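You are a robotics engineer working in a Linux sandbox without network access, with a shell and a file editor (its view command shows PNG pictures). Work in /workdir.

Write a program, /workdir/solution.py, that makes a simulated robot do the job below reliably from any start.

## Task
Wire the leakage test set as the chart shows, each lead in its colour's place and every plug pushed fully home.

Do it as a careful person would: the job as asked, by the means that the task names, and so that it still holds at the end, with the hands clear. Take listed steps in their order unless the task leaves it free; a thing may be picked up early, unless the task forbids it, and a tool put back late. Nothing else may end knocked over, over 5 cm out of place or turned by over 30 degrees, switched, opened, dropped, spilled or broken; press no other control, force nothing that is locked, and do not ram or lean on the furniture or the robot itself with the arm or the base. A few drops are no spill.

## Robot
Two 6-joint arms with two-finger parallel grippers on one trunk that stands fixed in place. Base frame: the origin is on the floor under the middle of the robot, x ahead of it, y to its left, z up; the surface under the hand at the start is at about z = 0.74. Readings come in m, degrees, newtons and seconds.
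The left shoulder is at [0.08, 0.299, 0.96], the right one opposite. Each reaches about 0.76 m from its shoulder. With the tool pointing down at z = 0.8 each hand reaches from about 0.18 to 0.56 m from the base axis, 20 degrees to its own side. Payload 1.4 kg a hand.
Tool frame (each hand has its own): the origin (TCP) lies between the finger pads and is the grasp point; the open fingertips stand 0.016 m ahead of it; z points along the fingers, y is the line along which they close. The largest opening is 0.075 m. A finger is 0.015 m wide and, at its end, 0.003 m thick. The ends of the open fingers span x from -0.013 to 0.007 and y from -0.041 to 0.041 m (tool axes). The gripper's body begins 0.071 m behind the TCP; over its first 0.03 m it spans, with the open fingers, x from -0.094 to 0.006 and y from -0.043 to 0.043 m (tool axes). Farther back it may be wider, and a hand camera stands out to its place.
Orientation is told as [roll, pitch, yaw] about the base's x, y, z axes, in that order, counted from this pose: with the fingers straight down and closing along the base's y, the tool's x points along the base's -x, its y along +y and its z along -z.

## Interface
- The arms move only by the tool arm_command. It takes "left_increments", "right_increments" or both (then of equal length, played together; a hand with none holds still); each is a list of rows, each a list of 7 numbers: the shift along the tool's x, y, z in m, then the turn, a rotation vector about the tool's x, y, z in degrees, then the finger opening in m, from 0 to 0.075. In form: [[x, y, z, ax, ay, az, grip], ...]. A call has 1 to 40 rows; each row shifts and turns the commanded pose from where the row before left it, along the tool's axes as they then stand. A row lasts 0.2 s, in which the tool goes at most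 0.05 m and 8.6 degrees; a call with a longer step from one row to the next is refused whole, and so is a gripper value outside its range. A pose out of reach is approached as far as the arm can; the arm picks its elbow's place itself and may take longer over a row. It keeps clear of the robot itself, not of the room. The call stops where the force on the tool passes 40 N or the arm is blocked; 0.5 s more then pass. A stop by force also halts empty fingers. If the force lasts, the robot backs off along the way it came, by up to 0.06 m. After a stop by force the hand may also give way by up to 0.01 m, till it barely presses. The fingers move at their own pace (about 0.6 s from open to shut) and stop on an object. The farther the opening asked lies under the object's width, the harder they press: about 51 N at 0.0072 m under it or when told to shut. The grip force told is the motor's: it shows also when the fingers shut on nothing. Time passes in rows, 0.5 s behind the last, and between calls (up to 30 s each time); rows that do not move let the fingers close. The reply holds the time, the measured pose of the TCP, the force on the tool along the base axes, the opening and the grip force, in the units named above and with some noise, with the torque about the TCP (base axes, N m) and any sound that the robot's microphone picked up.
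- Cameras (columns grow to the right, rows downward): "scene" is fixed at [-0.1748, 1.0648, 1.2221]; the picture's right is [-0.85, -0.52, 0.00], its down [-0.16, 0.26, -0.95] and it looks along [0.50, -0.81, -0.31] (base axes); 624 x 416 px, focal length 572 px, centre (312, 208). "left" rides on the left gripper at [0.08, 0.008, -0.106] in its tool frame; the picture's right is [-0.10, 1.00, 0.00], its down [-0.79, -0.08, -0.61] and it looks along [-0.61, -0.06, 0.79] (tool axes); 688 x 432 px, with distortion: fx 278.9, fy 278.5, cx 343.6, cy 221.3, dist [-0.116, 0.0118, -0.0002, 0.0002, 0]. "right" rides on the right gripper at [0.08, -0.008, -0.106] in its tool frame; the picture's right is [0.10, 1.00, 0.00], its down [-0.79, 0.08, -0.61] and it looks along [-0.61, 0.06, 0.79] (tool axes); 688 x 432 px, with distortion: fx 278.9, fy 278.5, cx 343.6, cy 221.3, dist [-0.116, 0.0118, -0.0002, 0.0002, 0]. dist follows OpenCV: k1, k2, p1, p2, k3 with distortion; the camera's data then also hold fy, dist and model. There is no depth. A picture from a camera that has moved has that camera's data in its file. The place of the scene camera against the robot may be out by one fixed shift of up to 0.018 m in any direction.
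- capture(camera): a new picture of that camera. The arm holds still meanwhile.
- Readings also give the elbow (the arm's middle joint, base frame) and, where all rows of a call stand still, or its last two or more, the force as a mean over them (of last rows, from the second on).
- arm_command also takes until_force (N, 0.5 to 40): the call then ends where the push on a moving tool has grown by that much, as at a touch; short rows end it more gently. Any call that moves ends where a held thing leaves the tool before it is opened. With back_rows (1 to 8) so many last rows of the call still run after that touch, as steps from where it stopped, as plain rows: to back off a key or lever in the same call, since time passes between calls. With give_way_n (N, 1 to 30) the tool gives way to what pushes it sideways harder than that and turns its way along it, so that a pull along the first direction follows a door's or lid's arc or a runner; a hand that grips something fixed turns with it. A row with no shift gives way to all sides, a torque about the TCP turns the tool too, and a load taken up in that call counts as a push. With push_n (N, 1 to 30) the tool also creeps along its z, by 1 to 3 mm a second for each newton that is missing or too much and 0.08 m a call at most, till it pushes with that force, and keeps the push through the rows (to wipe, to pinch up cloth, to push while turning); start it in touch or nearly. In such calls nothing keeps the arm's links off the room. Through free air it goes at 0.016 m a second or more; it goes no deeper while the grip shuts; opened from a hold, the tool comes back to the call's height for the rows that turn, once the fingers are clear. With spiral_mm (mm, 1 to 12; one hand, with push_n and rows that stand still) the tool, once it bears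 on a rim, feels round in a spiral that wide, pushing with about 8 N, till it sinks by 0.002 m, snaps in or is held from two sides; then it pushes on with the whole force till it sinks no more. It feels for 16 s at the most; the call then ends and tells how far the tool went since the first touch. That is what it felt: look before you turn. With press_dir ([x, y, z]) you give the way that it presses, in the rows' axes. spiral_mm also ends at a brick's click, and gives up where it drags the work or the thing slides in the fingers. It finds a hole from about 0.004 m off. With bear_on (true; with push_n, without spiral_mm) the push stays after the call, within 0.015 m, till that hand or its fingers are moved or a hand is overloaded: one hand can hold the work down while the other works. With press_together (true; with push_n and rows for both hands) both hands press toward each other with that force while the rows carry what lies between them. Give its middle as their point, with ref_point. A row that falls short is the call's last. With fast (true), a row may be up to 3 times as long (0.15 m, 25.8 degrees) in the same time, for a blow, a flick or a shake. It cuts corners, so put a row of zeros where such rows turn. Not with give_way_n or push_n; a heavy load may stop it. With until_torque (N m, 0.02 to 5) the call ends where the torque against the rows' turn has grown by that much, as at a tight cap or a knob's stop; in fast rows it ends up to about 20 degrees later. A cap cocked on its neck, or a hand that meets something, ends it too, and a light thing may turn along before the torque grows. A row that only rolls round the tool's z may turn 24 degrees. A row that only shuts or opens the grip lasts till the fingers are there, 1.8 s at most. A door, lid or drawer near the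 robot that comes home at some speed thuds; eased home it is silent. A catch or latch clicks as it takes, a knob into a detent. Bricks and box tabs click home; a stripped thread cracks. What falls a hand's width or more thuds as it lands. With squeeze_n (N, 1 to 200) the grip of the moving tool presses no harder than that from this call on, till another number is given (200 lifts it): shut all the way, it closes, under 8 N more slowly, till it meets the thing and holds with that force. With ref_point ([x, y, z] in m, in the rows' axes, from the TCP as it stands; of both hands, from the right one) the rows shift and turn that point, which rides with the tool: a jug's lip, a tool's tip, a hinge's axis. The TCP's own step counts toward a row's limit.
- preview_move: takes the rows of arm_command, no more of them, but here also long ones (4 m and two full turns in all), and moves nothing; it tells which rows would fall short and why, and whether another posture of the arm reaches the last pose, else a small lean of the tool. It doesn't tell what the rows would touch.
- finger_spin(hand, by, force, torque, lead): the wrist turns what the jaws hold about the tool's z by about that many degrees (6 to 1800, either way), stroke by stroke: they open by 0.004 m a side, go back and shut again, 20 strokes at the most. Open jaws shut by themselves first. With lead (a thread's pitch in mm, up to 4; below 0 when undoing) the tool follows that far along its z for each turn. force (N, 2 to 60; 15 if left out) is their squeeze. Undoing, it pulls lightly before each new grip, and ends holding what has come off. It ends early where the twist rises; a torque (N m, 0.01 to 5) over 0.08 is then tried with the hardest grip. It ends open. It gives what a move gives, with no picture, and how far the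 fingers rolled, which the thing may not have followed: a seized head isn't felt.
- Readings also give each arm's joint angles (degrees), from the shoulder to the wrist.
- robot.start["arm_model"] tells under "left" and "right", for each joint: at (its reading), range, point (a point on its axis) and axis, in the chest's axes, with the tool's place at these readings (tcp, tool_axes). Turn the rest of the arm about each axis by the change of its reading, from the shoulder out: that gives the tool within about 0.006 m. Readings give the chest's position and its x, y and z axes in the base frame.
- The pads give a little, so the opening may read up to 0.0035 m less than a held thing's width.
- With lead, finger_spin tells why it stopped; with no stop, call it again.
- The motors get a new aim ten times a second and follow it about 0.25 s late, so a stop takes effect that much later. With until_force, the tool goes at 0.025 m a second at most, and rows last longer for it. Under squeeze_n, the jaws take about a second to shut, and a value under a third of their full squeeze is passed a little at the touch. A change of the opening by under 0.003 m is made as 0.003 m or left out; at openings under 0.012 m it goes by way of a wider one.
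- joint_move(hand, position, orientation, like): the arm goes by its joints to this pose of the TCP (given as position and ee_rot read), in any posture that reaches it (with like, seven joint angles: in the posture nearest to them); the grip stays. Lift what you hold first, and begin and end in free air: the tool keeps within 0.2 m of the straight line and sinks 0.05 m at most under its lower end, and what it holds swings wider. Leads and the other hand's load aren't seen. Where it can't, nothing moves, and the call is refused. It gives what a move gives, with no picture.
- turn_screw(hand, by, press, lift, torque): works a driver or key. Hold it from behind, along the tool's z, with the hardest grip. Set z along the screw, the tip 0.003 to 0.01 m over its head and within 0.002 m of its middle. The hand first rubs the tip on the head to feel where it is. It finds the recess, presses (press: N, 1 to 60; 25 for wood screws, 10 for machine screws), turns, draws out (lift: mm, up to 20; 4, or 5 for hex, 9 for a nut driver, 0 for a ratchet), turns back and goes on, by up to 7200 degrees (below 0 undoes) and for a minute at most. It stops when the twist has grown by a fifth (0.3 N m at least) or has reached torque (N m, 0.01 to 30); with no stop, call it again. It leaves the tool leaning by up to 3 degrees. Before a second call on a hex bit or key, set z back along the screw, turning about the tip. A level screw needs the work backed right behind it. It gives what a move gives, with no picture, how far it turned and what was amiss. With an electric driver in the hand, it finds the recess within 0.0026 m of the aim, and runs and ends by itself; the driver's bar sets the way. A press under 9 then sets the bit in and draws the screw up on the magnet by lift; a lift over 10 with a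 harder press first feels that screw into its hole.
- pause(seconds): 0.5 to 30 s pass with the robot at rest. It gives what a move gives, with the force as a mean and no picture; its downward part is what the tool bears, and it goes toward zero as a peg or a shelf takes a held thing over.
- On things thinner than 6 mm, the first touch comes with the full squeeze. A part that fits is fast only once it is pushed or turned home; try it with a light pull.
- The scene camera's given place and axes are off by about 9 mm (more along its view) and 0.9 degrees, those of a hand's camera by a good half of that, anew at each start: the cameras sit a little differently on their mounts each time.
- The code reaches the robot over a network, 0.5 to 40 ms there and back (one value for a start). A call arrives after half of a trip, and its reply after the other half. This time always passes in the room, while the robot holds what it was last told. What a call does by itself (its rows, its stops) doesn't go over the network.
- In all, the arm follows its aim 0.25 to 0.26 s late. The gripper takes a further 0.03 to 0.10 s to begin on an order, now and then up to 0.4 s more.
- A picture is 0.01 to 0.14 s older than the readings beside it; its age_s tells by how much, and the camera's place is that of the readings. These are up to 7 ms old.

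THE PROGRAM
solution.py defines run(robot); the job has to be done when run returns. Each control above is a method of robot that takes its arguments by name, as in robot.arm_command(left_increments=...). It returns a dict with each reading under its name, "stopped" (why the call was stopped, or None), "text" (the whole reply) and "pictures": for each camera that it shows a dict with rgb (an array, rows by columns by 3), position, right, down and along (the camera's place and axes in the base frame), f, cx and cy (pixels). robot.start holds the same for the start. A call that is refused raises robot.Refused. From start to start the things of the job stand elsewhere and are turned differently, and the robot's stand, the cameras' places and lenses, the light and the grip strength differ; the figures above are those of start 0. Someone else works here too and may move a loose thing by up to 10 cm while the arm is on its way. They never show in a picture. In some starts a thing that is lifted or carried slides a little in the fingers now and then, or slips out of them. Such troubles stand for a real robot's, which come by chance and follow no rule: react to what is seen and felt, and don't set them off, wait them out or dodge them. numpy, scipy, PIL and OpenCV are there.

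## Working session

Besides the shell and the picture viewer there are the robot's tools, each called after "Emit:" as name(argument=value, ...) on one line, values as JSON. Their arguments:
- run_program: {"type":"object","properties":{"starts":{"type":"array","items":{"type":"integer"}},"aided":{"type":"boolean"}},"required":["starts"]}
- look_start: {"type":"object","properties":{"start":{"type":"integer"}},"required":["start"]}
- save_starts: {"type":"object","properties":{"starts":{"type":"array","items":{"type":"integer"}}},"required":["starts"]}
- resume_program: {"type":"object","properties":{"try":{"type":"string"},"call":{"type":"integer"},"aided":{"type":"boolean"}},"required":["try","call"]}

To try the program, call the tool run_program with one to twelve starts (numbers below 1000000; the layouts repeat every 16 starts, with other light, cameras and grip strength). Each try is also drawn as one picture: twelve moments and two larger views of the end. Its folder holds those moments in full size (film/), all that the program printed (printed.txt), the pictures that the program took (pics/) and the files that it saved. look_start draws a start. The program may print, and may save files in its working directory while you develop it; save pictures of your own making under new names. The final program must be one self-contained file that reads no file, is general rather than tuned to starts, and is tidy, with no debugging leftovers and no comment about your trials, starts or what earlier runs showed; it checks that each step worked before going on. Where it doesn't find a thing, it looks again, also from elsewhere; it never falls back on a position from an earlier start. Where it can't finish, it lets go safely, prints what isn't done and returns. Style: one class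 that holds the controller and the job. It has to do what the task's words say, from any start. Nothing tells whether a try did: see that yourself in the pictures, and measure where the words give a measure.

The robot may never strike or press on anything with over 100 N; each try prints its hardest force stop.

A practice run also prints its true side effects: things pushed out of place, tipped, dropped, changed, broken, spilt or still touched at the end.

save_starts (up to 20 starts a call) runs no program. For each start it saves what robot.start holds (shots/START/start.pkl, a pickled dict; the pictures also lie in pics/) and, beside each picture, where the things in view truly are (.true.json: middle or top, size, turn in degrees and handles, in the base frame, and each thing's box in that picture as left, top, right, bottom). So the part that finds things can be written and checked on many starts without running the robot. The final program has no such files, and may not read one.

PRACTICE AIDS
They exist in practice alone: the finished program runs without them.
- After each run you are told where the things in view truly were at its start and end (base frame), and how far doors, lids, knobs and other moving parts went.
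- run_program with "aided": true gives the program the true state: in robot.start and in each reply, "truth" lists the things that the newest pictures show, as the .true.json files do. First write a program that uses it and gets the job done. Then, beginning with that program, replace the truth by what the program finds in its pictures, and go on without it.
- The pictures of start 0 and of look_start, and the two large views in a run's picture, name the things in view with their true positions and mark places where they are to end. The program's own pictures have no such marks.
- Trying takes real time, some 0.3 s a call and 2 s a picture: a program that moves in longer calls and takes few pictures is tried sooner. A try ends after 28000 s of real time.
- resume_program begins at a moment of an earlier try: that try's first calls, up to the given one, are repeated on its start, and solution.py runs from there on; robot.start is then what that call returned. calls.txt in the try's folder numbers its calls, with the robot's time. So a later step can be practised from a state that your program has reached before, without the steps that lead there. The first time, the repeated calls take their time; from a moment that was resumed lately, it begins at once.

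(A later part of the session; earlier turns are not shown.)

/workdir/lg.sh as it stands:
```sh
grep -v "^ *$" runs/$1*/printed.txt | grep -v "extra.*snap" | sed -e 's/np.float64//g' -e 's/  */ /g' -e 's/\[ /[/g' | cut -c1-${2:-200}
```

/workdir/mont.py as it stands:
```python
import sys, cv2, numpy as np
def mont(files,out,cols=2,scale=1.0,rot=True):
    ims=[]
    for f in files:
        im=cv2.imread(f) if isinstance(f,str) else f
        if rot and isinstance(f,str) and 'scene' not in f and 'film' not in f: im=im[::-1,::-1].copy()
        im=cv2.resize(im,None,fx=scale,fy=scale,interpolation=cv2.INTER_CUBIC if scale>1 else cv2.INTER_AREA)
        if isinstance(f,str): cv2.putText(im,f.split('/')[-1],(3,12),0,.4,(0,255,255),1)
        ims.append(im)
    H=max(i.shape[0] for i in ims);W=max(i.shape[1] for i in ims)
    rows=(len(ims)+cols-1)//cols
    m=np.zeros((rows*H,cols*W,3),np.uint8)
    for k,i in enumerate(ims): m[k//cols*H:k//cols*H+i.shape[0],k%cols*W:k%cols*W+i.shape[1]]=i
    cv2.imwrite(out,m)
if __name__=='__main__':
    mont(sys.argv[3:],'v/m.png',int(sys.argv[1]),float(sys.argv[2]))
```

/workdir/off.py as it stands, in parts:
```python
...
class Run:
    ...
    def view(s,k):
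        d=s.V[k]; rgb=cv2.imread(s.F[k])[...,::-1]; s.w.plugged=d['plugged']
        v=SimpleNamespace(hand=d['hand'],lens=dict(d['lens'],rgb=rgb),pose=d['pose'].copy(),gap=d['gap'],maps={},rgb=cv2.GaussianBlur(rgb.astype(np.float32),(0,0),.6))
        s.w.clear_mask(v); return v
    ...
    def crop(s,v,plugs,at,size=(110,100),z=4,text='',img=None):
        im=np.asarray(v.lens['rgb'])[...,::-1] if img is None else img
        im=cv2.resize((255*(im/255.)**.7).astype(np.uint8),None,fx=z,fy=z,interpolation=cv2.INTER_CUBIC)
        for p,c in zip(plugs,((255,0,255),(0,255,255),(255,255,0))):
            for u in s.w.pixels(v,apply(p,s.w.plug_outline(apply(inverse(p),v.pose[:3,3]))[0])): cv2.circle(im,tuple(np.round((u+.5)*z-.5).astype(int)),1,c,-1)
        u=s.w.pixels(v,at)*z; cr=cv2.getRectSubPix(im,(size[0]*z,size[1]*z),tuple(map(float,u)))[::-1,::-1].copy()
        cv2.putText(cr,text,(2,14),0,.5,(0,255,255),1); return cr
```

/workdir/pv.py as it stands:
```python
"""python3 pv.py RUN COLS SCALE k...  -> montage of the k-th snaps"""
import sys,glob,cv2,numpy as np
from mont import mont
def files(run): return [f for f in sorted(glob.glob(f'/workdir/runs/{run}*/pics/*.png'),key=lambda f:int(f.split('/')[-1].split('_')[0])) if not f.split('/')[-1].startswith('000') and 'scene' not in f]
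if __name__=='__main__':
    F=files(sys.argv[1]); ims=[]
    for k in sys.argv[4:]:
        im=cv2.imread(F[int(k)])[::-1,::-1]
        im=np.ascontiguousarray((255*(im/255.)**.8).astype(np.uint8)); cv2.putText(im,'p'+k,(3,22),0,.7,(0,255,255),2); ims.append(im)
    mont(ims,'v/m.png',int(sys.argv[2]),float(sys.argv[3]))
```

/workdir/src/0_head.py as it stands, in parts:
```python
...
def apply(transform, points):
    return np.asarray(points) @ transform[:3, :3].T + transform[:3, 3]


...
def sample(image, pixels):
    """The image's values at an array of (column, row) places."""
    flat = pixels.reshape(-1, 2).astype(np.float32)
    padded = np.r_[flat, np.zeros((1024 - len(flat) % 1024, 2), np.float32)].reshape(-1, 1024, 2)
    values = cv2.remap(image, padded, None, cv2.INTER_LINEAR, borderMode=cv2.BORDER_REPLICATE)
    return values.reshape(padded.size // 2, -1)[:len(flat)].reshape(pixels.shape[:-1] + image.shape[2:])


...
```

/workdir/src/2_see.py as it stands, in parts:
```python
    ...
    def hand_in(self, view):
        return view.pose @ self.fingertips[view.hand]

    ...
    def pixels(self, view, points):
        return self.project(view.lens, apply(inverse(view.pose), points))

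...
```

```bash
cd /workdir; cat > lay.py <<'E'
import json,glob,numpy as np,cv2
from mont import mont
SY=np.array([205.5, 165.5, 105.5, 65.5, 10.5, -29.5, -69.5, -125.5, -165.5, -205.5]) / 1000
COL={'blue':(220,80,30),'black':(20,20,20),'green':(40,160,40),'red':(30,30,220),'yellow':(0,200,230)}
ims=[]
for s in range(16):
    T={}
    for f in glob.glob(f'shots/{s}/pics/*.true.json'):
        d=json.load(open(f)); d=d if isinstance(d,list) else d.get('things',d)
        for t in d: T[(t['name'],tuple(np.round(t.get('centre',t.get('top',[0,0,0])),3)))]=t
    if s==0:
        for k,t in T.items():
            if 'plug' not in k[0]: print({a:b for a,b in t.items() if a!='box'})
    P=[(k[0].split()[0],np.array(t['centre']),t['yaw']) for k,t in T.items() if 'plug' in k[0]]
    m=np.mean([p[1] for p in P],0)
    ox=min((.49,.54),key=lambda x:abs(x-.11-m[0])); oy=min((-.022,.028,.078,.128),key=lambda y:abs(y-m[1]))
    print(s,ox,oy,m.round(3),' '.join('%s(%d,%d,%d)'%(c[:3],(p[0]-ox)*1e3,(p[1]-oy)*1e3,(y+90+180)%360-180) for c,p,y in sorted(P,key=lambda p:-p[1][1])))
E
python3 lay.py
```

```text
{'name': 'blue test lead', 'centre': [0.37, 0.304, 0.743], 'corners': [[0.302, 0.309, 0.742], [0.324, 0.256, 0.742], [0.459, 0.307, 0.747], [0.444, 0.351, 0.747]], 'top_z': 0.747}
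{'name': 'black test lead', 'centre': [0.282, 0.244, 0.743], 'corners': [[0.215, 0.229, 0.741], [0.362, 0.209, 0.747], [0.372, 0.257, 0.747], [0.228, 0.28, 0.742]], 'top_z': 0.747}
{'name': 'green test lead', 'centre': [0.303, 0.134, 0.744], 'corners': [[0.242, 0.16, 0.742], [0.239, 0.108, 0.744], [0.388, 0.115, 0.747], [0.388, 0.158, 0.747]], 'top_z': 0.747}
{'name': 'red test lead', 'centre': [0.346, 0.092, 0.743], 'corners': [[0.28, 0.104, 0.742], [0.402, 0.024, 0.747], [0.429, 0.062, 0.747], [0.318, 0.149, 0.742]], 'top_z': 0.747}
{'name': 'yellow test lead', 'centre': [0.286, -0.046, 0.743], 'corners': [[0.221, -0.064, 0.742], [0.366, -0.082, 0.747], [0.374, -0.037, 0.747], [0.235, -0.007, 0.742]], 'top_z': 0.747}
{'name': 'dial panel', 'centre': [0.38, -0.388, 0.768], 'size': [0.22, 0.112, 0.028], 'yaw': -90.0, 'tilt': 0, 'foot_top_z': [0.754, 0.782]}
0 0.54 0.128 [0.429 0.133 0.747] blu(-65,232,18) blu(-50,189,18) bla(-136,125,-7) bla(-146,77,-7) gre(-120,31,3) gre(-119,-15,-4) red(-84,-85,-35) red(-111,-122,-33) yel(-134,-170,-9) yel(-142,-216,-9)
1 0.54 0.128 [0.453 0.134 0.747] blu(-71,227,-12) blu(-80,183,-12) bla(-74,121,8) bla(-67,75,8) gre(-49,21,4) gre(-46,-24,4) red(-142,-62,24) red(-124,-106,18) yel(-96,-170,-32) yel(-120,-209,-31)
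2 0.54 0.078 [0.412 0.074 0.747] blu(-148,217,32) blu(-125,178,31) bla(-101,115,-29) bla(-123,75,-30) gre(-125,16,-17) gre(-138,-27,-17) red(-123,-87,-4) red(-126,-133,-4) yel(-145,-176,22) yel(-128,-218,22)
3 0.54 -0.022 [ 0.439 -0.025  0.747] blu(-119,211,9) blu(-113,165,7) bla(-118,122,1) bla(-118,75,-5) gre(-68,22,13) gre(-58,-23,13) red(-108,-68,16) red(-96,-112,16) yel(-100,-189,-12) yel(-113,-234,-13)
4 0.54 0.028 [0.416 0.033 0.747] blu(-122,242,32) blu(-98,203,32) bla(-149,119,19) bla(-134,78,6) gre(-120,22,-22) gre(-150,-19,-18) red(-94,-71,-19) red(-109,-113,-19) yel(-119,-187,-29) yel(-141,-227,-29)
5 0.49 0.128 [0.401 0.13  0.747] blu(-101,236,-25) blu(-122,195,-25) bla(-52,138,-33) bla(-78,99,-33) gre(-107,28,-17) gre(-122,-15,-17) red(-64,-87,-21) red(-81,-129,-21) yel(-82,-198,1) yel(-81,-244,1)
6 0.54 0.028 [0.457 0.04  0.747] blu(-90,242,24) blu(-72,199,19) bla(-49,150,7) bla(-47,105,4) gre(-123,44,18) gre(-108,0,18) red(-123,-82,13) red(-113,-126,13) yel(-59,-185,12) yel(-50,-231,11)
7 0.49 0.128 [0.377 0.133 0.747] blu(-150,222,22) blu(-140,180,28) bla(-126,126,-11) bla(-138,81,-11) gre(-113,22,4) gre(-110,-23,4) red(-102,-65,-10) red(-110,-111,-10) yel(-68,-170,2) yel(-67,-217,2)
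8 0.54 0.028 [0.456 0.049 0.747] blu(-134,232,29) blu(-113,191,29) bla(-145,127,11) bla(-131,81,10) gre(-44,53,3) gre(-42,7,3) red(-71,-51,16) red(-58,-96,16) yel(-58,-144,16) yel(-45,-188,16)
9 0.54 0.028 [0.454 0.027 0.747] blu(-47,247,-3) blu(-50,201,-3) bla(-129,127,-20) bla(-144,83,-20) gre(-84,9,24) gre(-65,-33,21) red(-57,-89,3) red(-55,-135,1) yel(-115,-186,0) yel(-116,-231,0)
10 0.54 -0.022 [ 0.414 -0.023  0.747] blu(-105,217,-10) blu(-112,170,-10) bla(-107,136,1) bla(-107,90,1) gre(-133,5,-7) gre(-139,-40,-7) red(-115,-80,12) red(-105,-126,12) yel(-161,-168,-13) yel(-172,-213,-14)
11 0.54 -0.022 [ 0.419 -0.027  0.747] blu(-103,231,-18) blu(-117,188,-18) bla(-132,121,14) bla(-121,76,14) gre(-122,27,18) gre(-108,-17,18) red(-113,-92,12) red(-111,-139,16) yel(-142,-200,0) yel(-142,-244,-5)
12 0.49 0.078 [0.402 0.079 0.747] blu(-113,250,1) blu(-112,203,1) bla(-68,115,-8) bla(-75,68,-8) gre(-76,22,27) gre(-54,-19,27) red(-107,-81,2) red(-106,-127,1) yel(-81,-189,-6) yel(-85,-235,-6)
13 0.49 0.028 [0.374 0.035 0.747] blu(-130,236,-2) blu(-132,190,-2) bla(-107,132,27) bla(-85,92,28) gre(-125,33,0) gre(-130,-12,-9) red(-95,-83,28) red(-75,-124,28) yel(-131,-172,-14) yel(-142,-217,-14)
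14 0.54 -0.022 [ 0.438 -0.016  0.747] blu(-56,244,1) blu(-55,197,1) bla(-141,117,-1) bla(-142,71,-1) gre(-70,19,8) gre(-63,-27,8) red(-143,-59,14) red(-137,-104,12) yel(-101,-178,-11) yel(-110,-223,-12)
15 0.54 -0.022 [ 0.457 -0.038  0.747] blu(-149,158,19) bla(-44,151,-6) blu(-134,113,19) bla(-49,105,-6) gre(-69,54,3) gre(-67,7,3) red(-65,-91,-22) red(-82,-134,-22) yel(-81,-242,-10) yel(-89,-288,-10)
```

View /workdir/runs/015_start17/film.png

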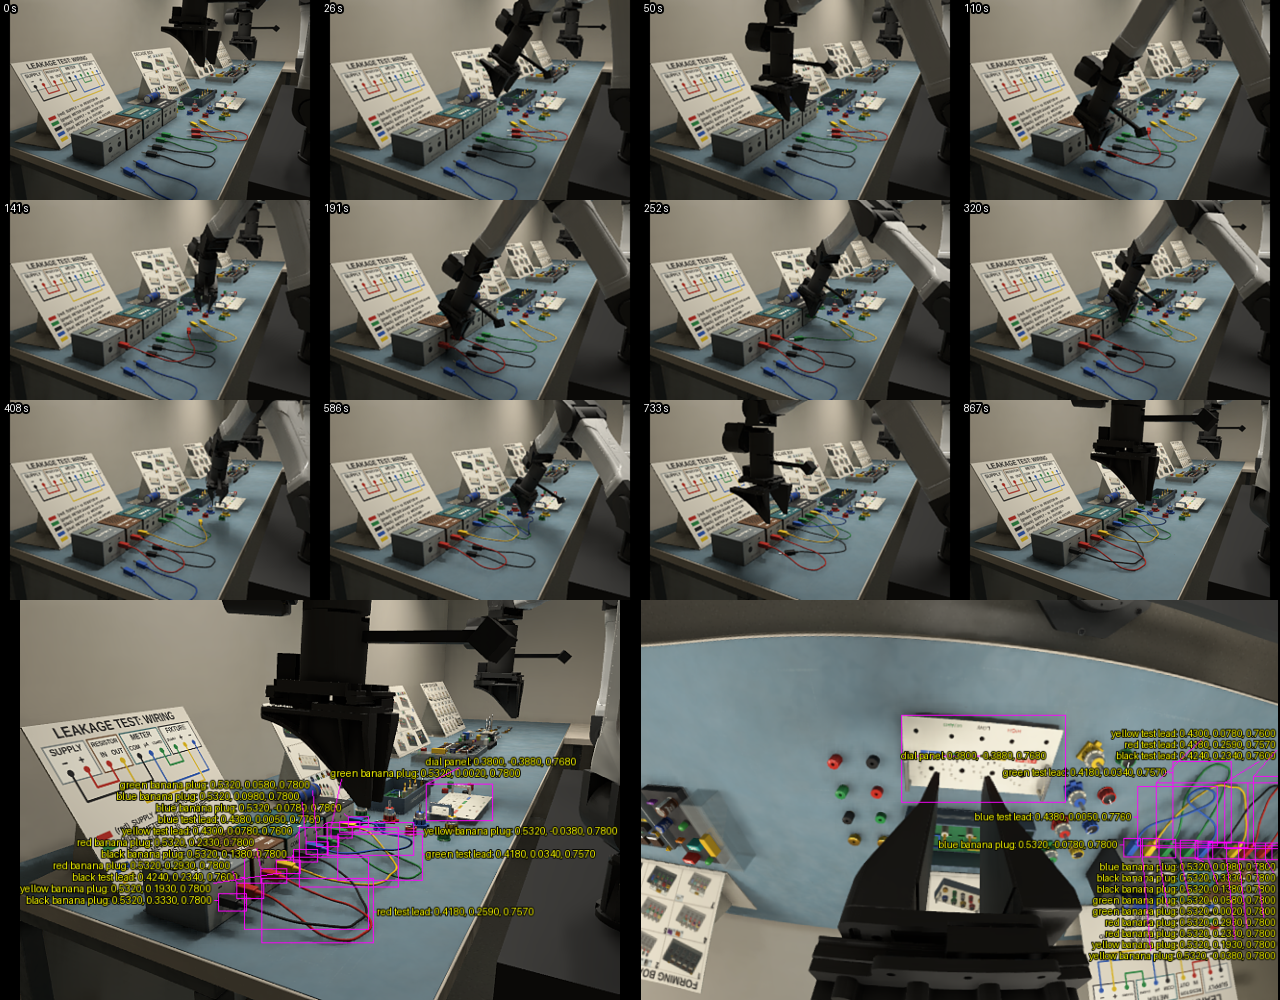

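```bash
cd /workdir; sh lg.sh 015_start21 170 | awk '/^yellow 3/,/^blue 9/' | head -90
```

```text
yellow 3 left 0 28 True
 flat yellow n271 p77 [-89.1 -191.3 7.1] h-25 p0.4 q0.895 gap24.1 err [0.6 0.2 0.2] -1 tilt 90
 hover yellow n271 p77 [-89.1 -191.3 7.1] h-25 p0.4 q0.914 gap24.1 err [0.6 0.2 0.2] -1 tilt 90
 way [0.02 0.04 0.09 0.05 0.1 0.05 0.06 0.16 0.06 0.19 0.07 0.07 0.06 0.05 0.06]
 seen yellow n278 p78 [-85.2 -198.9 7.2] h-24 p0.3 q0.779 gap13.0 err [3.5 -7.4 0.2] 1 tilt 91
 shut yellow n278 p78 [-90.7 -194.7 7.1] h-25 p0.4 q0.007 gap13.0 err [-2. -3.3 0.2] 0 tilt 91
 lifted yellow n280 p79 [-93.5 -186.8 41.3] h-25 p-0.9 q0.000 gap13.0 err [6.2 -2.3 -1.8] 0 tilt 90
 slide [-0.1 -1.2 -0.6] [0.1 -2.8 -0.6] 0.65
 hidden 0.0
 slide [-0.1 -1.4 -0.8] [0.2 -6.3 0.1] 0.82
 stand yellow n282 p80 [-52.6 64.7 40.6] h0 p6.2 q0.000 gap13.0 err [6.8 1.7 -2.5] 0 tilt 91
 near yellow n284 p81 [-36.4 65.1 40.9] h0 p0.1 q0.000 gap13.0 err [7.1 1.2 -3.1] 0 tilt 84
 near yellow n289 p82 [-37.1 66.1 39.3] h-0 p0.0 q0.000 gap13.0 err [6.4 1.1 -3.7] -0 tilt 84
 press 0/0/0:2.1(-2,0,0) 4/0/0:6.7(-3,0,0) 7/0/0:7.2(-6,0,1) 10/0/0:7.5(-10,1,2) 12/0/0:8.0(-16,1,1) 14/0/0:8.0(-13,-0,2) 16/0/0:8.8(-19,-0,0) 18/0/0:8.8(-22,-1,-2) 18/-2
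 out 3 [[0.9737, -0.0001], [0.9605, -0.0001], [0.6184, 0.0034], [0.5395, 0.0064]]
 in yellow n315 p83 [-16. 65.5 40. ] h0 p0.0 q0.000 gap23.9 err [0.5 0.5 -0. ] 0 tilt 90
 found blue n319 p85 [-108.5 240.3 7. ] h-25 p-0.0 q0.999 gap74.8 err [1.2 0.6 -0. ] -0 tilt 90
 found blue n319 p85 [-128. 199.3 7. ] h-26 p-0.2 q0.901 gap74.8 err [1.7 0.6 -0. ] -1 tilt 90
blue 5 left 0 28 True
 flat blue n323 p87 [-127.9 198.4 7. ] h-26 p0.0 q0.816 gap24.1 err [1.8 -0.2 0. ] -1 tilt 90
 hover blue n323 p87 [-127.9 198.4 7. ] h-26 p0.0 q0.896 gap24.1 err [1.8 -0.2 0. ] -1 tilt 90
 way [0.12 0.09 0.16 0.07 0.1 0.12 0.04 0.29 0.05 0.24 0.16 0.23 0.08 0.19 0.05]
 seen blue n331 p88 [-129.4 197.2 6.9] h-27 p-0.7 q0.566 gap13.0 err [0.1 0.3 -0.2] -1 tilt 91
 shut blue n331 p88 [-128.3 197.5 7. ] h-26 p0.0 q0.004 gap13.0 err [1.3 0.8 0. ] 0 tilt 91
 lifted blue n333 p89 [-137.8 201.5 46.8] h-26 p-0.2 q0.000 gap13.0 err [1.9 0.9 0.8] 0 tilt 90
 slide [0. -0.8 -1. ] [-0.1 -1.6 -1. ] 0.59
 hidden 0.0
 slide [-0. -0.8 -1.2] [0. -2.1 -1.2] 0.43
 stand blue n335 p90 [-52.4 -25.5 40.5] h0 p-0.2 q0.000 gap13.0 err [1.1 0.6 0.5] 0 tilt 91
 near blue n340 p91 [-37.6 -30.8 39.9] h-0 p-0.1 q0.000 gap13.0 err [0.9 1.2 0.9] -0 tilt 91
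 near blue n342 p92 [-37. -29.8 39.9] h0 p-0.1 q0.000 gap13.0 err [0.5 1.2 0.9] 0 tilt 91
 press 0/0/0:1.7(-2,1,-0) 4/0/0:3.6(-4,-0,-2) 7/0/0:4.0(-9,0,1) 10/0/0:4.6(-9,-2,2) 12/0/0:4.9(-14,1,2) False
 slide [0. -0.7 1.4] [0. 0.5 -1.1] 0.48
 stand blue n350 p93 [-49.8 -27.8 39.3] h0 p0.3 q0.000 gap13.0 err [-4.3 1.2 1.4] 0 tilt 91
 near blue n353 p94 [-36.8 -30.7 40.2] h-0 p-0.1 q0.000 gap13.0 err [-4.3 1.3 1.2] -0 tilt 91
 near blue n356 p95 [-37.4 -29.2 39.2] h-0 p-0.0 q0.000 gap13.0 err [-3.9 0.8 1.2] -0 tilt 91
 press 0/0/0:-1.1(-4,1,2) 4/0/0:-0.9(-8,1,2) 7/0/0:-1.0(-7,0,2) 10/0/0:-0.3(-12,1,1) 12/0/0:-0.1(-14,-2,0) False
 slide [0. -0.8 1.2] [-0. -0.8 -1.5] 0.53
 stand blue n364 p96 [-49. -25.9 39.4] h0 p0.7 q0.000 gap13.0 err [-3.5 1.1 2.5] 0 tilt 91
 near blue n367 p97 [-38.1 -31.1 43.1] h-0 p0.2 q0.000 gap13.0 err [-3.6 0.9 2.1] -0 tilt 90
 near blue n369 p98 [-37. -29.8 42. ] h-0 p-0.1 q0.000 gap13.0 err [-3.5 1.2 2. ] -0 tilt 90
 press 0/0/0:-2.1(-5,0,3) 4/0/0:-2.0(-6,-2,5) 7/0/0:-2.1(-7,-0,3) 10/0/0:-0.1(-8,-1,1) 12/0/0:0.5(-14,2,-0) False
 slide [0.1 -0.3 0.4] [-0.3 2.9 -1.5] 0.59
 stand blue n377 p99 [-49.5 -27. 39. ] h0 p-3.1 q0.000 gap13.0 err [-4. 1. 2.6] 0 tilt 89
 near blue n380 p100 [-37.6 -30.3 38.4] h-0 p0.1 q0.000 gap13.0 err [-4.1 0.7 2.4] -0 tilt 93
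 press 0/0/0:-3.4(-4,1,0) 4/0/0:-3.3(-8,1,0) 7/0/0:-3.5(-4,-1,-1) 10/0/0:-3.2(-9,0,-2) 12/0/0:-3.4(-11,-2,-1) False
 found blue n395 p102 [-67.8 207.6 7. ] h1 p-0.1 q0.695 gap74.6 err [0.7 0.7 -0. ] 1 tilt 87
 found blue n395 p102 [-92.6 226.9 7. ] h64 p-0.4 q0.587 gap74.6 err [1.2 0.6 -0.1] -0 tilt 90
blue 5 left 0 28 True
 flat blue n399 p104 [-67.1 207.5 6.9] h1 p-1.0 q0.776 gap23.8 err [1.4 0.6 -0.2] 1 tilt 87
 hover blue n399 p104 [-67.1 207.5 6.9] h1 p-1.0 q0.701 gap23.8 err [1.4 0.6 -0.2] 1 tilt 87
 way [0.1 0.26 0.14 0.36 0.14 0.12 0.08 0.24 0.09 0.27 0.1 0.37 0.05 0.68 0.05]
 seen blue n407 p105 [-60.9 206.4 6.8] h0 p-0.9 q0.519 gap13.1 err [7.6 -0.6 -5.3] -1 tilt 89
 shut blue n407 p105 [-67.1 207.9 6.9] h1 p-1.0 q0.006 gap13.1 err [1.4 1. -5.2] -0 tilt 89
 lifted blue n409 p106 [-73.2 207. 44.5] h1 p-1.2 q0.000 gap13.1 err [7.3 1.1 -5.6] -0 tilt 89
 slide [-0.1 -1.3 1.4] [-0.1 -5. 0. ] 0.56
 hidden 0.0
 slide [-0.1 -1.5 0.9] [0.3 -1.4 -0.2] 0.48
 stand blue n411 p107 [-50.4 -28.8 42.4] h0 p-0.2 q0.000 gap13.1 err [8.1 1.2 -5.6] 0 tilt 90
 near blue n414 p108 [-36.5 -30. 39.5] h-0 p0.2 q0.000 gap13.1 err [8. 1. -5.5] -0 tilt 90
 [stop] 427 stopped in row 4 (left hand): the arm was blocked
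 press 0/0/0:2.2(-1,1,0) 4/0/0:8.1(-4,1,-0) 7/0/0:8.5(-10,0,2) 10/0/0:8.4(-13,2,2) 12/0/0:9.0(-17,0,3) 14/0/0:9.7(-19,-2,2) 16/0/0:10.0(-21,-1,1) 18/0/0:10.3(-24,1,2) 18/
 out 5 [[0.0, 0.0], [0.0, 0.004], [0.0921, 0.0056], [0.0921, 0.0094]]
 in blue n432 p109 [-16. -29.5 40. ] h0 p0.0 q0.000 gap24.0 err [14.5 0.5 32. ] 28 tilt 82
 out 5 [[0.0, 0.0], [0.0, 0.004], [0.0, 0.008], [0.0, 0.012]]
 in blue n434 p110 [-16. -29.5 40. ] h0 p0.0 q0.000 gap24.0 err [14.5 0.5 32. ] 28 tilt 82
 out 5 [[0.0, 0.0], [0.0, 0.004], [0.0, 0.008], [0.1184, 0.015]]
 in blue n436 p111 [-16. -29.5 40. ] h0 p0.0 q0.000 gap24.0 err [14.5 0.5 32. ] 28 tilt 82
 out 5 [[0.0, 0.0], [0.0, 0.004], [0.0, 0.008], [0.1299, 0.0086]]
 in blue n438 p112 [-16. -29.5 40. ] h0 p0.0 q0.000 gap24.0 err [14.5 0.5 32. ] 28 tilt 82
 found blue n442 p114 [-75.9 224.1 7.1] h69 p-0.4 q1.000 gap74.8 err [1.2 -0. -1.9] 2 tilt 88
 found blue n442 p114 [-28.1 -27.8 6.9] h-26 p-1.6 q0.900 gap74.8 err [1.6 -1.5 -1.3] 2 tilt 82
blue 5 left 15 28 True
 flat blue n446 p116 [-27.3 -25.6 6.9] h-29 p-1.3 q0.893 gap28.7 err [2.1 0.3 -1.3] -1 tilt 82
 hover blue n446 p116 [-29.2 -25.2 9.1] h-28 p-6.3 q0.966 gap28.7 err [0.2 0.8 0.2] -0 tilt 82
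 way [0.13 0.12 0.21 0.16 0.33 0.04 0.09 0.12 0.26 0.19 0.52 0.51 0.58 0.52 0.68]
 [stop] 460 stopped in row 1 (left hand): the force on the tool passed its limit at 40 N 
 seen blue n461 p117 [-34.7 -24. 9.8] h-15 p-5.6 q0.553 gap12.8 err [-2.5 0.8 2. ] -1 tilt 90
 shut blue n461 p117 [-30.3 -24.7 9.3] h-14 p-6.4 q0.007 gap12.8 err [1.9 0.3 1.4] 0 tilt 90
 lifted blue n463 p118 [-45.4 -19.6 45.6] h-14 p-6.5 q0.000 gap12.8 err [-2.2 1.4 1.6] 0 tilt 89
 slide [0.1 -0.3 -0.9] [-0.4 -3.9 -1.1] 0.68
 hidden 0.0
 slide [0.1 -0.3 -1. ] [-0.5 -3.4 -1. ] 0.71
 stand blue n465 p119 [-50.7 -28.6 41.9] h0 p3.5 q0.000 gap12.8 err [-3.2 0.5 1.4] 0 tilt 96
 near blue n468 p120 [-36.5 -29.5 40.2] h-0 p0.3 q0.000 gap12.8 err [-3. 1.4 1.2] 1 tilt 93
 press 0/0/0:-1.3(-3,2,0) 4/0/0:-0.7(-5,-0,3) 7/0/0:-0.6(-8,2,2) 10/0/0:9.0(-10,1,-2) 12/0/0:11.4(-15,0,4) 14/0/0:15.6(-18,1,2) 16/0/0:16.3(-21,-2,3) True
 out 5 [[0.9474, -0.0001], [0.9474, -0.0], [0.5455, 0.0051], [0.5325, 0.0075]]
 in blue n480 p121 [-16. -29.5 40. ] h0 p0.0 q0.000 gap23.8 err [0.5 0.5 -0. ] 0 tilt 90
 found blue n484 p123 [-78.3 223.8 7.1] h71 p-0.7 q0.966 gap74.6 err [1.5 -0.2 -1. ] 3 tilt 86
blue 9 left 0 28 True
```

```bash
cd /workdir; sh lg.sh 015_start23 230 | awk '/^black 0/,/^Put/' | head -30;  sh lg.sh 015_start17 170 | awk '/^yellow 8/,/^blue 5/'
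```

```text
black 0 left -15 28 True
 flat black n456 p120 [-166.7 10.7 7.1] h82 p0.7 q0.693 gap28.3 err [0.5 2.1 0.2] -30 tilt 90
 hover black n456 p120 [-166.2 9. 7. ] h81 p-0.2 q0.634 gap28.3 err [1.1 0.4 0. ] -31 tilt 90
 way [0. 0.02 0.02 0.04 0.04 0.04 0.04 0.04 0.09 0.05 0.03 0.04 0.04 0.05 0.05]
 seen black n462 p121 [-162.4 13.2 7. ] h66 p0.4 q0.750 gap12.9 err [1.1 4. 0.1] -33 tilt 91
 shut black n462 p121 [-165.2 8.6 7. ] h66 p-0.2 q0.005 gap12.9 err [-1.7 -0.7 -0. ] -33 tilt 91
 lifted black n464 p122 [-166.3 5.8 45.9] h66 p-0.3 q0.000 gap12.9 err [1.1 4.6 -0.1] -36 tilt 91
 slide [-0. -0.6 -0.8] [0. -4.3 -0.2] 0.82
 hidden 0.0
 slide [-0.1 -0.6 -0.2] [0.1 -8.4 -0.6] 0.64
 stand black n466 p123 [-51.8 200.3 41.1] h-0 p8.3 q0.000 gap12.9 err [5.6 0.3 -5.7] 1 tilt 135
 near black n470 p124 [-37.3 204.9 39.9] h0 p-0.0 q0.000 gap12.9 err [4.2 0.9 -7.1] 0 tilt 126
 press 0/0/0:1.9(0,-1,1) 4/0/0:8.4(-1,-1,1) 7/0/0:9.8(-10,-1,0) 10/0/0:11.0(-13,-1,-1) 12/0/0:11.8(-12,-1,-1) 14/0/0:12.8(-12,-0,-2) 16/0/0:14.2(-14,-0,-3) 18/0/0:16.8(-18,-1,-3) 18/-2/0:19.1(-14,-0,-1) 18/2/0:17.5(-20,0,-2) 18/0/
 out 0 [[0.2987, -0.0008], [0.25, -0.0006], [0.1558, 0.0101], [0.1447, 0.0106]]
 in black n496 p125 [-16. 205.5 40. ] h0 p0.0 q0.000 gap23.8 err [27.5 26.5 32. ] -4 tilt 90
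 out 0 [[0.3733, -0.0013], [0.2133, 0.0052], [0.2267, 0.0099], [0.2267, 0.0099]]
 in black n498 p126 [-16. 205.5 40. ] h0 p0.0 q0.000 gap23.8 err [27.5 26.5 32. ] -4 tilt 90
 out 0 [[0.3117, -0.0006], [0.2987, -0.0003], [0.1299, 0.011], [0.1429, 0.0112]]
 in black n500 p127 [-16. 205.5 40. ] h0 p0.0 q0.000 gap23.8 err [27.5 26.5 32. ] -4 tilt 90
 out 0 [[0.2987, -0.0007], [0.2857, -0.0004], [0.1299, 0.01], [0.1688, 0.0093]]
 in black n502 p128 [-16. 205.5 40. ] h0 p0.0 q0.000 gap23.8 err [27.5 26.5 32. ] -4 tilt 90
 found black n506 p130 [-42.9 179.7 7. ] h-174 p0.0 q0.403 gap74.9 err [-16.3 -0.1 -1. ] 2 tilt 90
 found black n510 p132 [-42.7 179.3 7. ] h-176 p0.1 q0.424 gap74.9 err [-16.2 -0.3 -0.9] -0 tilt 90
Put off: a black plug lies out of reach
yellow 8 left 0 28 True
 flat yellow n259 p71 [-114.7 -204.6 7.2] h-66 p0.2 q0.935 gap23.9 err [2.7 -2.4 0.2] -0 tilt 89
 hover yellow n259 p71 [-114.7 -204.6 7.2] h-66 p0.2 q1.000 gap23.9 err [2.7 -2.4 0.2] -0 tilt 89
 way [0.03 0.05 0.05 0.05 0.06 0.05 0.07 0.09 0.06 0.1 0.07 0.07 0.05 0.05 0.05]
 seen yellow n267 p72 [-118.4 -205.4 7.2] h-66 p1.1 q0.870 gap12.8 err [0. -2.2 0.4] -0 tilt 89
 shut yellow n267 p72 [-117.4 -205.8 7.2] h-66 p0.2 q0.006 gap12.8 err [1. -2.6 0.2] -0 tilt 89
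 lifted yellow n269 p73 [-121.8 -195.9 42.8] h-67 p-0.2 q0.000 gap12.8 err [1.6 -2.7 -0.3] -1 tilt 89
 slide [-0. -0.9 0. ] [-0.2 -0.7 -0. ] 0.84
 hidden 0.0
 slide [-0.1 -1. -0. ] [0.1 -2.4 0. ] 0.87
 stand yellow n271 p74 [-49.5 -165.6 43.6] h0 p2.4 q0.000 gap12.8 err [4. 0.4 -1.1] 0 tilt 89
 near yellow n279 p75 [-38. -165.8 39.2] h0 p-0.1 q0.000 gap12.8 err [3.5 1.2 -1.9] 0 tilt 87
 near yellow n283 p76 [-38.1 -165.8 39.9] h0 p-0.2 q0.000 gap12.8 err [4.4 1.2 -1.2] 0 tilt 87
 press 0/0/0:2.7(-3,2,-0) 4/0/0:3.9(-1,-2,-0) 7/0/0:5.0(-5,-1,-1) 10/0/0:10.5(-11,2,-3) 12/0/0:15.3(-14,-0,-2) 14/0/0:16.1(-17,1,-1) 16/0/0:16.5(-20,-1,2) 18/0/0:16.7(-16
 out 8 [[0.9737, 0.0003], [0.9737, 0.0003], [0.5658, 0.0039], [0.5526, 0.007]]
 in yellow n302 p77 [-16. -165.5 40. ] h0 p0.0 q0.000 gap23.9 err [0.5 0.5 -0. ] 0 tilt 90
 found blue n306 p79 [-78.3 230. 6.9] h-11 p-0.5 q1.000 gap74.5 err [1.1 0.4 -0.1] 1 tilt 90
 found blue n306 p79 [-88.5 184.2 8.9] h-12 p-4.5 q0.998 gap74.5 err [-0.2 -0.5 1.2] -0 tilt 90
blue 5 left 0 28 True
```

```bash
cd /workdir; cat > hv.py <<'E'
"""in-hand crops: python3 hv.py RUN:k ..."""
from off import *
ims=[];R={}
for a in sys.argv[1:]:
    run,ks=a.split(':'); r=R.setdefault(run,Run(run))
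    for k in map(int,ks.split(',')):
        v=r.view(k); r.w.fingertips[v.hand]=r.V[k]['tips']
        ims.append(r.crop(v,[],apply(r.w.hand_in(v),[0,0,0]),size=(80,110),z=4,text=run[-7:]+' p%d'%k))
mont(ims,'v/m.png',5)
E
python3 hv.py 015_start21:78,79,82,88,92,105,108 015_start23:121,123,124
```

```text
(no output)
```

View /workdir/v/m.png

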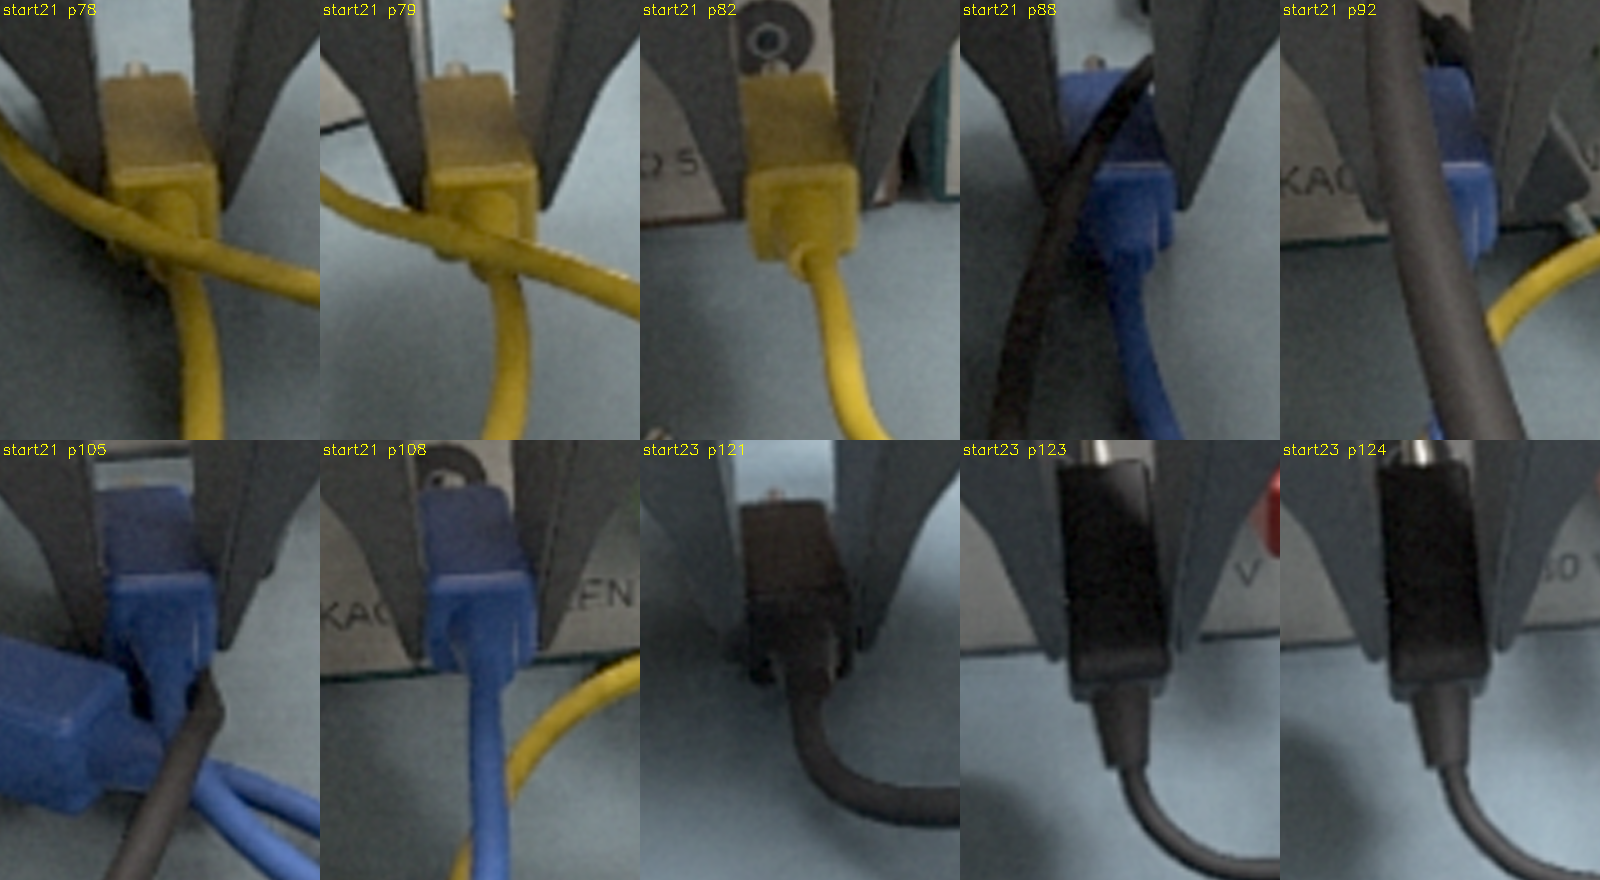

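```bash
cd /workdir; cat > pp.py <<'E'
import sys,glob,re,numpy as np
for d in sorted(sum([glob.glob('/workdir/runs/'+a+'*') for a in sys.argv[1:]],[])):
    last=None
    for l in open(d+'/printed.txt'):
        w=l.split()
        if not w: continue
        if w[0]=='near': last=[float(x) for x in re.search(r'err \[(.*?)\]',l).group(1).split()] if 'err' in l else None
        if w[0]=='press':
            k=re.findall(r'(\d+)/\S+?:(\S+?)\(',l)
            print(d[-6:],'%4.1f %4.1f %4.1f'%(last[0]-.5,last[1]-.5,last[2]) if last else '     reseat   ',' '.join('%2.0f'%float(x[1]) for x in k),'' if w[-1]=='True' else 'NOSNAP'); last=None
E
python3 pp.py 015; cat > top.py <<'E'
"""top-down rectified views: python3 top.py RUN:k,k ..."""
from off import *
ims=[]
for a in sys.argv[1:]:
    run,ks=a.split(':'); r=Run(run)
    for k in map(int,ks.split(',')):
        v=r.view(k); g=np.stack(np.meshgrid(np.arange(.02,-.32,-.001),np.arange(.3,-.32,-.001),[.005]),-1)[:,:,0].transpose(1,0,2)
        im=np.ascontiguousarray((255*(sample(v.rgb,r.w.pixels(v,g))/255.)**.8).astype(np.uint8)[...,::-1])
        for y in range(-3,4): cv2.line(im,(300-y*100,0),(300-y*100,8),(0,255,255))
        for x in range(4): cv2.line(im,(0,20+x*100),(8,20+x*100),(0,255,255))
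        cv2.putText(im,run[-7:]+' p%d'%k,(12,330),0,.5,(0,255,255),1); ims.append(im)
mont(ims,'v/m.png',3,.85)
E
for s in 17 7 8; do grep -h "found bl" runs/015_start$s/printed.txt | awk '{printf "%s %s; ",$2,$4}'; echo; done
```

```text
start1 -1.1  0.0  0.7  1  3  6 10 11 12 13 17 17 
start1  0.5  0.3  0.7  2  3  6 11 13 13 18 18 
start1  0.4  0.2 -0.2  1  2  2  2  3 NOSNAP
start1 -2.2  0.6  1.4  0  3  8 10 11 12 17 17 
start1  0.0  0.8  0.4  2  6 11 13 14 18 19 
start1 -1.3  0.9  0.7  1  2  9 11 13 13 17 18 
start1  3.3 -0.1 -0.6  2  5 10 15 16 16 16 16 18 19 22 22 
start1  0.2  0.3 -0.7  2  5  8 12 14 18 19 
start1  0.6 -0.5 -0.5  2  3  6 12 14 15 15 16 20 20 
tart17 -0.2  0.4  0.3  1  4  6 11 12 16 17 
tart17  3.6  0.7 -1.1  3  4  5  9 14 14 14 15 17 17 17 21 21 
tart17 -0.2  0.6 -0.4  2  5 11 13 14 15 19 19 
tart17  0.0  0.2 -0.1  2  3  7 13 14 15 19 19 
tart17 -0.6  0.4  0.7  2  5 11 13 14 14 14 15 19 19 
tart17  3.9  0.7 -1.2  3  4  5 10 15 16 16 17 16 17 16 16 22 23 
tart17 -1.4  0.5 -0.0  1  3  5  9 10 11 12 17 17 
tart17 -0.3 -0.6 -0.4 -0  2  4 10 12 13 17 18 
tart17 -0.3  0.7 -0.5  1  4  8 12 13 14 18 18 
tart17  0.6  0.9 -0.6  1  2  2  2  2 NOSNAP
tart17 -1.9  0.5  0.9 -0  4  6 10 11 12 12 12 12 11 12 12 13 11 12 13  6 NOSNAP
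tart17      reseat    14 14 15 18 18 
tart21 -0.3  0.6 -0.4  1  3  6 10 12 13 17 17 
tart21  1.3  0.8 -0.1  2  5 10 12 14 18 18 
tart21 -0.1  0.3 -0.4  2  6 12 14 14 15 15 15 20 20 
tart21 -0.5 -0.6 -0.6  1  2  7 12 14 19 19 
tart21 -0.4 -0.1  0.5  2  2  2  3  3 NOSNAP
tart21 -3.4 -0.2  1.1 -0  0  0  9 12 16 17 
tart21  5.9  0.6 -3.7  2  7  7  8  8  8  9  9  8  9  9  9 16 17 15 17 19 20 20 24 24 
tart21  0.0  0.7  0.9  2  4  4  5  5 NOSNAP
tart21 -4.4  0.3  1.2 -1 -1 -1 -0 -0 NOSNAP
tart21 -4.0  0.7  2.0 -2 -2 -2 -0  0 NOSNAP
tart21 -4.6  0.2  2.4 -3 -3 -4 -3 -3 NOSNAP
tart21  7.5  0.5 -5.5  2  8  8  8  9 10 10 10 10 11 11 11 -5 NOSNAP
tart21 -3.5  0.9  1.2 -1 -1 -1  9 11 16 16 
tart21 -1.9  0.6  0.9 -1 -0 -0 -0  0 NOSNAP
tart21 -2.7  0.8  0.8  0  4  9 11 13 17 18 
tart21  0.7  1.1 -0.2  1  2  2  3  6 11 12 13 18 18 
tart21 -0.7  0.0  0.5  2  4  8 11 12 13 17 18 
tart23  0.9  0.3  0.8  2  3  3  3  4 NOSNAP
tart23 -2.9  0.6  2.1 -0  2  3  4  6  6  8 12 12 14 14  8 NOSNAP
tart23      reseat    14 14 15 17 17 
tart23 -0.7 -0.2 -0.1  1  2  2  8 12 13 14 14 18 18 
tart23  0.0  0.0 -0.3  2  6 11 14 15 16 16 16 19 20 
tart23  0.2 -0.5 -0.5  1  5 12 14 16 20 21 
tart23 -0.6  0.8  0.3  2  4  9 12 14 14 15 15 19 19 
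tart23  1.3 -0.2 -0.2  2  2  3  3  3 NOSNAP
tart23 -1.7 -0.8 -0.0  0  3  6 10 12 12 16 17 
tart23  1.2 -0.4 -0.5  2  3  4 10 13 15 15 15 19 20 
tart23  1.2 -0.2 -1.0  2  7 13 15 16 17 17 18 22 22 
tart23  1.6 -0.3 -1.1  2  4  7 13 14 15 16 17 21 22 
tart23  3.7  0.4 -7.1  2  8 10 11 12 13 14 17 19 18 18 19 23 19 23 23 24 23 23 24 24 NOSNAP
start7  0.2  0.8 -0.0  1  3  7 12 14 14 15 15 19 19 
start7 -0.1  0.6 -0.1  2  5  8 12 13 13 18 18 
start7  1.5  0.0 -0.2  2  4  8 14 16 16 16 17 20 21 
start7 -0.5 -0.3 -0.6  1  5  7 13 14 15 16 20 19 
start7 -1.0  0.9  1.0 -0  0  0  0  0 NOSNAP
start7 -1.4  0.8  0.8  0  4  6 10 12 17 17 
start7  3.3 -0.7 -0.2  2  5  6 10 16 17 18 18 22 22 
start7  0.6  0.2 -0.6  2  6 11 13 14 14 15 15 20 20 
start7 -0.2  0.4  0.6  0  2  6 11 13 14 18 18 
start7  0.7  0.3 -0.5  2  2  5 11 14 18 19 
start7 -0.9  0.2  1.5  2  3 11 15 16 20 21 
start8  0.4  0.6  0.3  2  5 11 13 14 18 18 
start8 -0.1  0.5  0.3  1  5 10 13 13 14 16 18 18 
start8  0.2 -0.6 -0.4  2  6 12 14 15 19 19 
start8 -0.1  0.3 -1.2  2  3  7 12 14 19 19 
start8  0.2  0.2  0.1  2  5 10 13 14 14 19 19 
start8 -1.1 -0.2  0.8  1  1  2 11 13 14 14 14 18 19 
start8  1.1 -0.1  0.5  2  7 13 15 16 20 21 
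start8  0.4  0.0 -0.7  2  5 11 13 14 14 15 15 20 20 
start8  1.4  0.7 -1.2  2  3  6  8 13 14 15 19 18 
start8  0.8 -0.1 -0.8  1  3  3  8 13 14 18 19 
blue p79; blue p79; blue p88; blue p96; black p106; black p106; black p115; black p117; black p119; black p121; black p123; 
blue p82; blue p82; blue p91; blue p96; blue p101; blue p106; blue p111; black p116; black p116; black p125; blue p138; blue p146; blue p148; blue p152; 
blue p78; blue p78; blue p88; blue p96; blue p104; blue p109; blue p114; black p119; black p119; black p128; blue p141; 
```

```bash
cd /workdir; python3 top.py 015_start17:78,87,105,114 015_start8:77,87,127 015_start7:81,124
```

```text
(no output)
```

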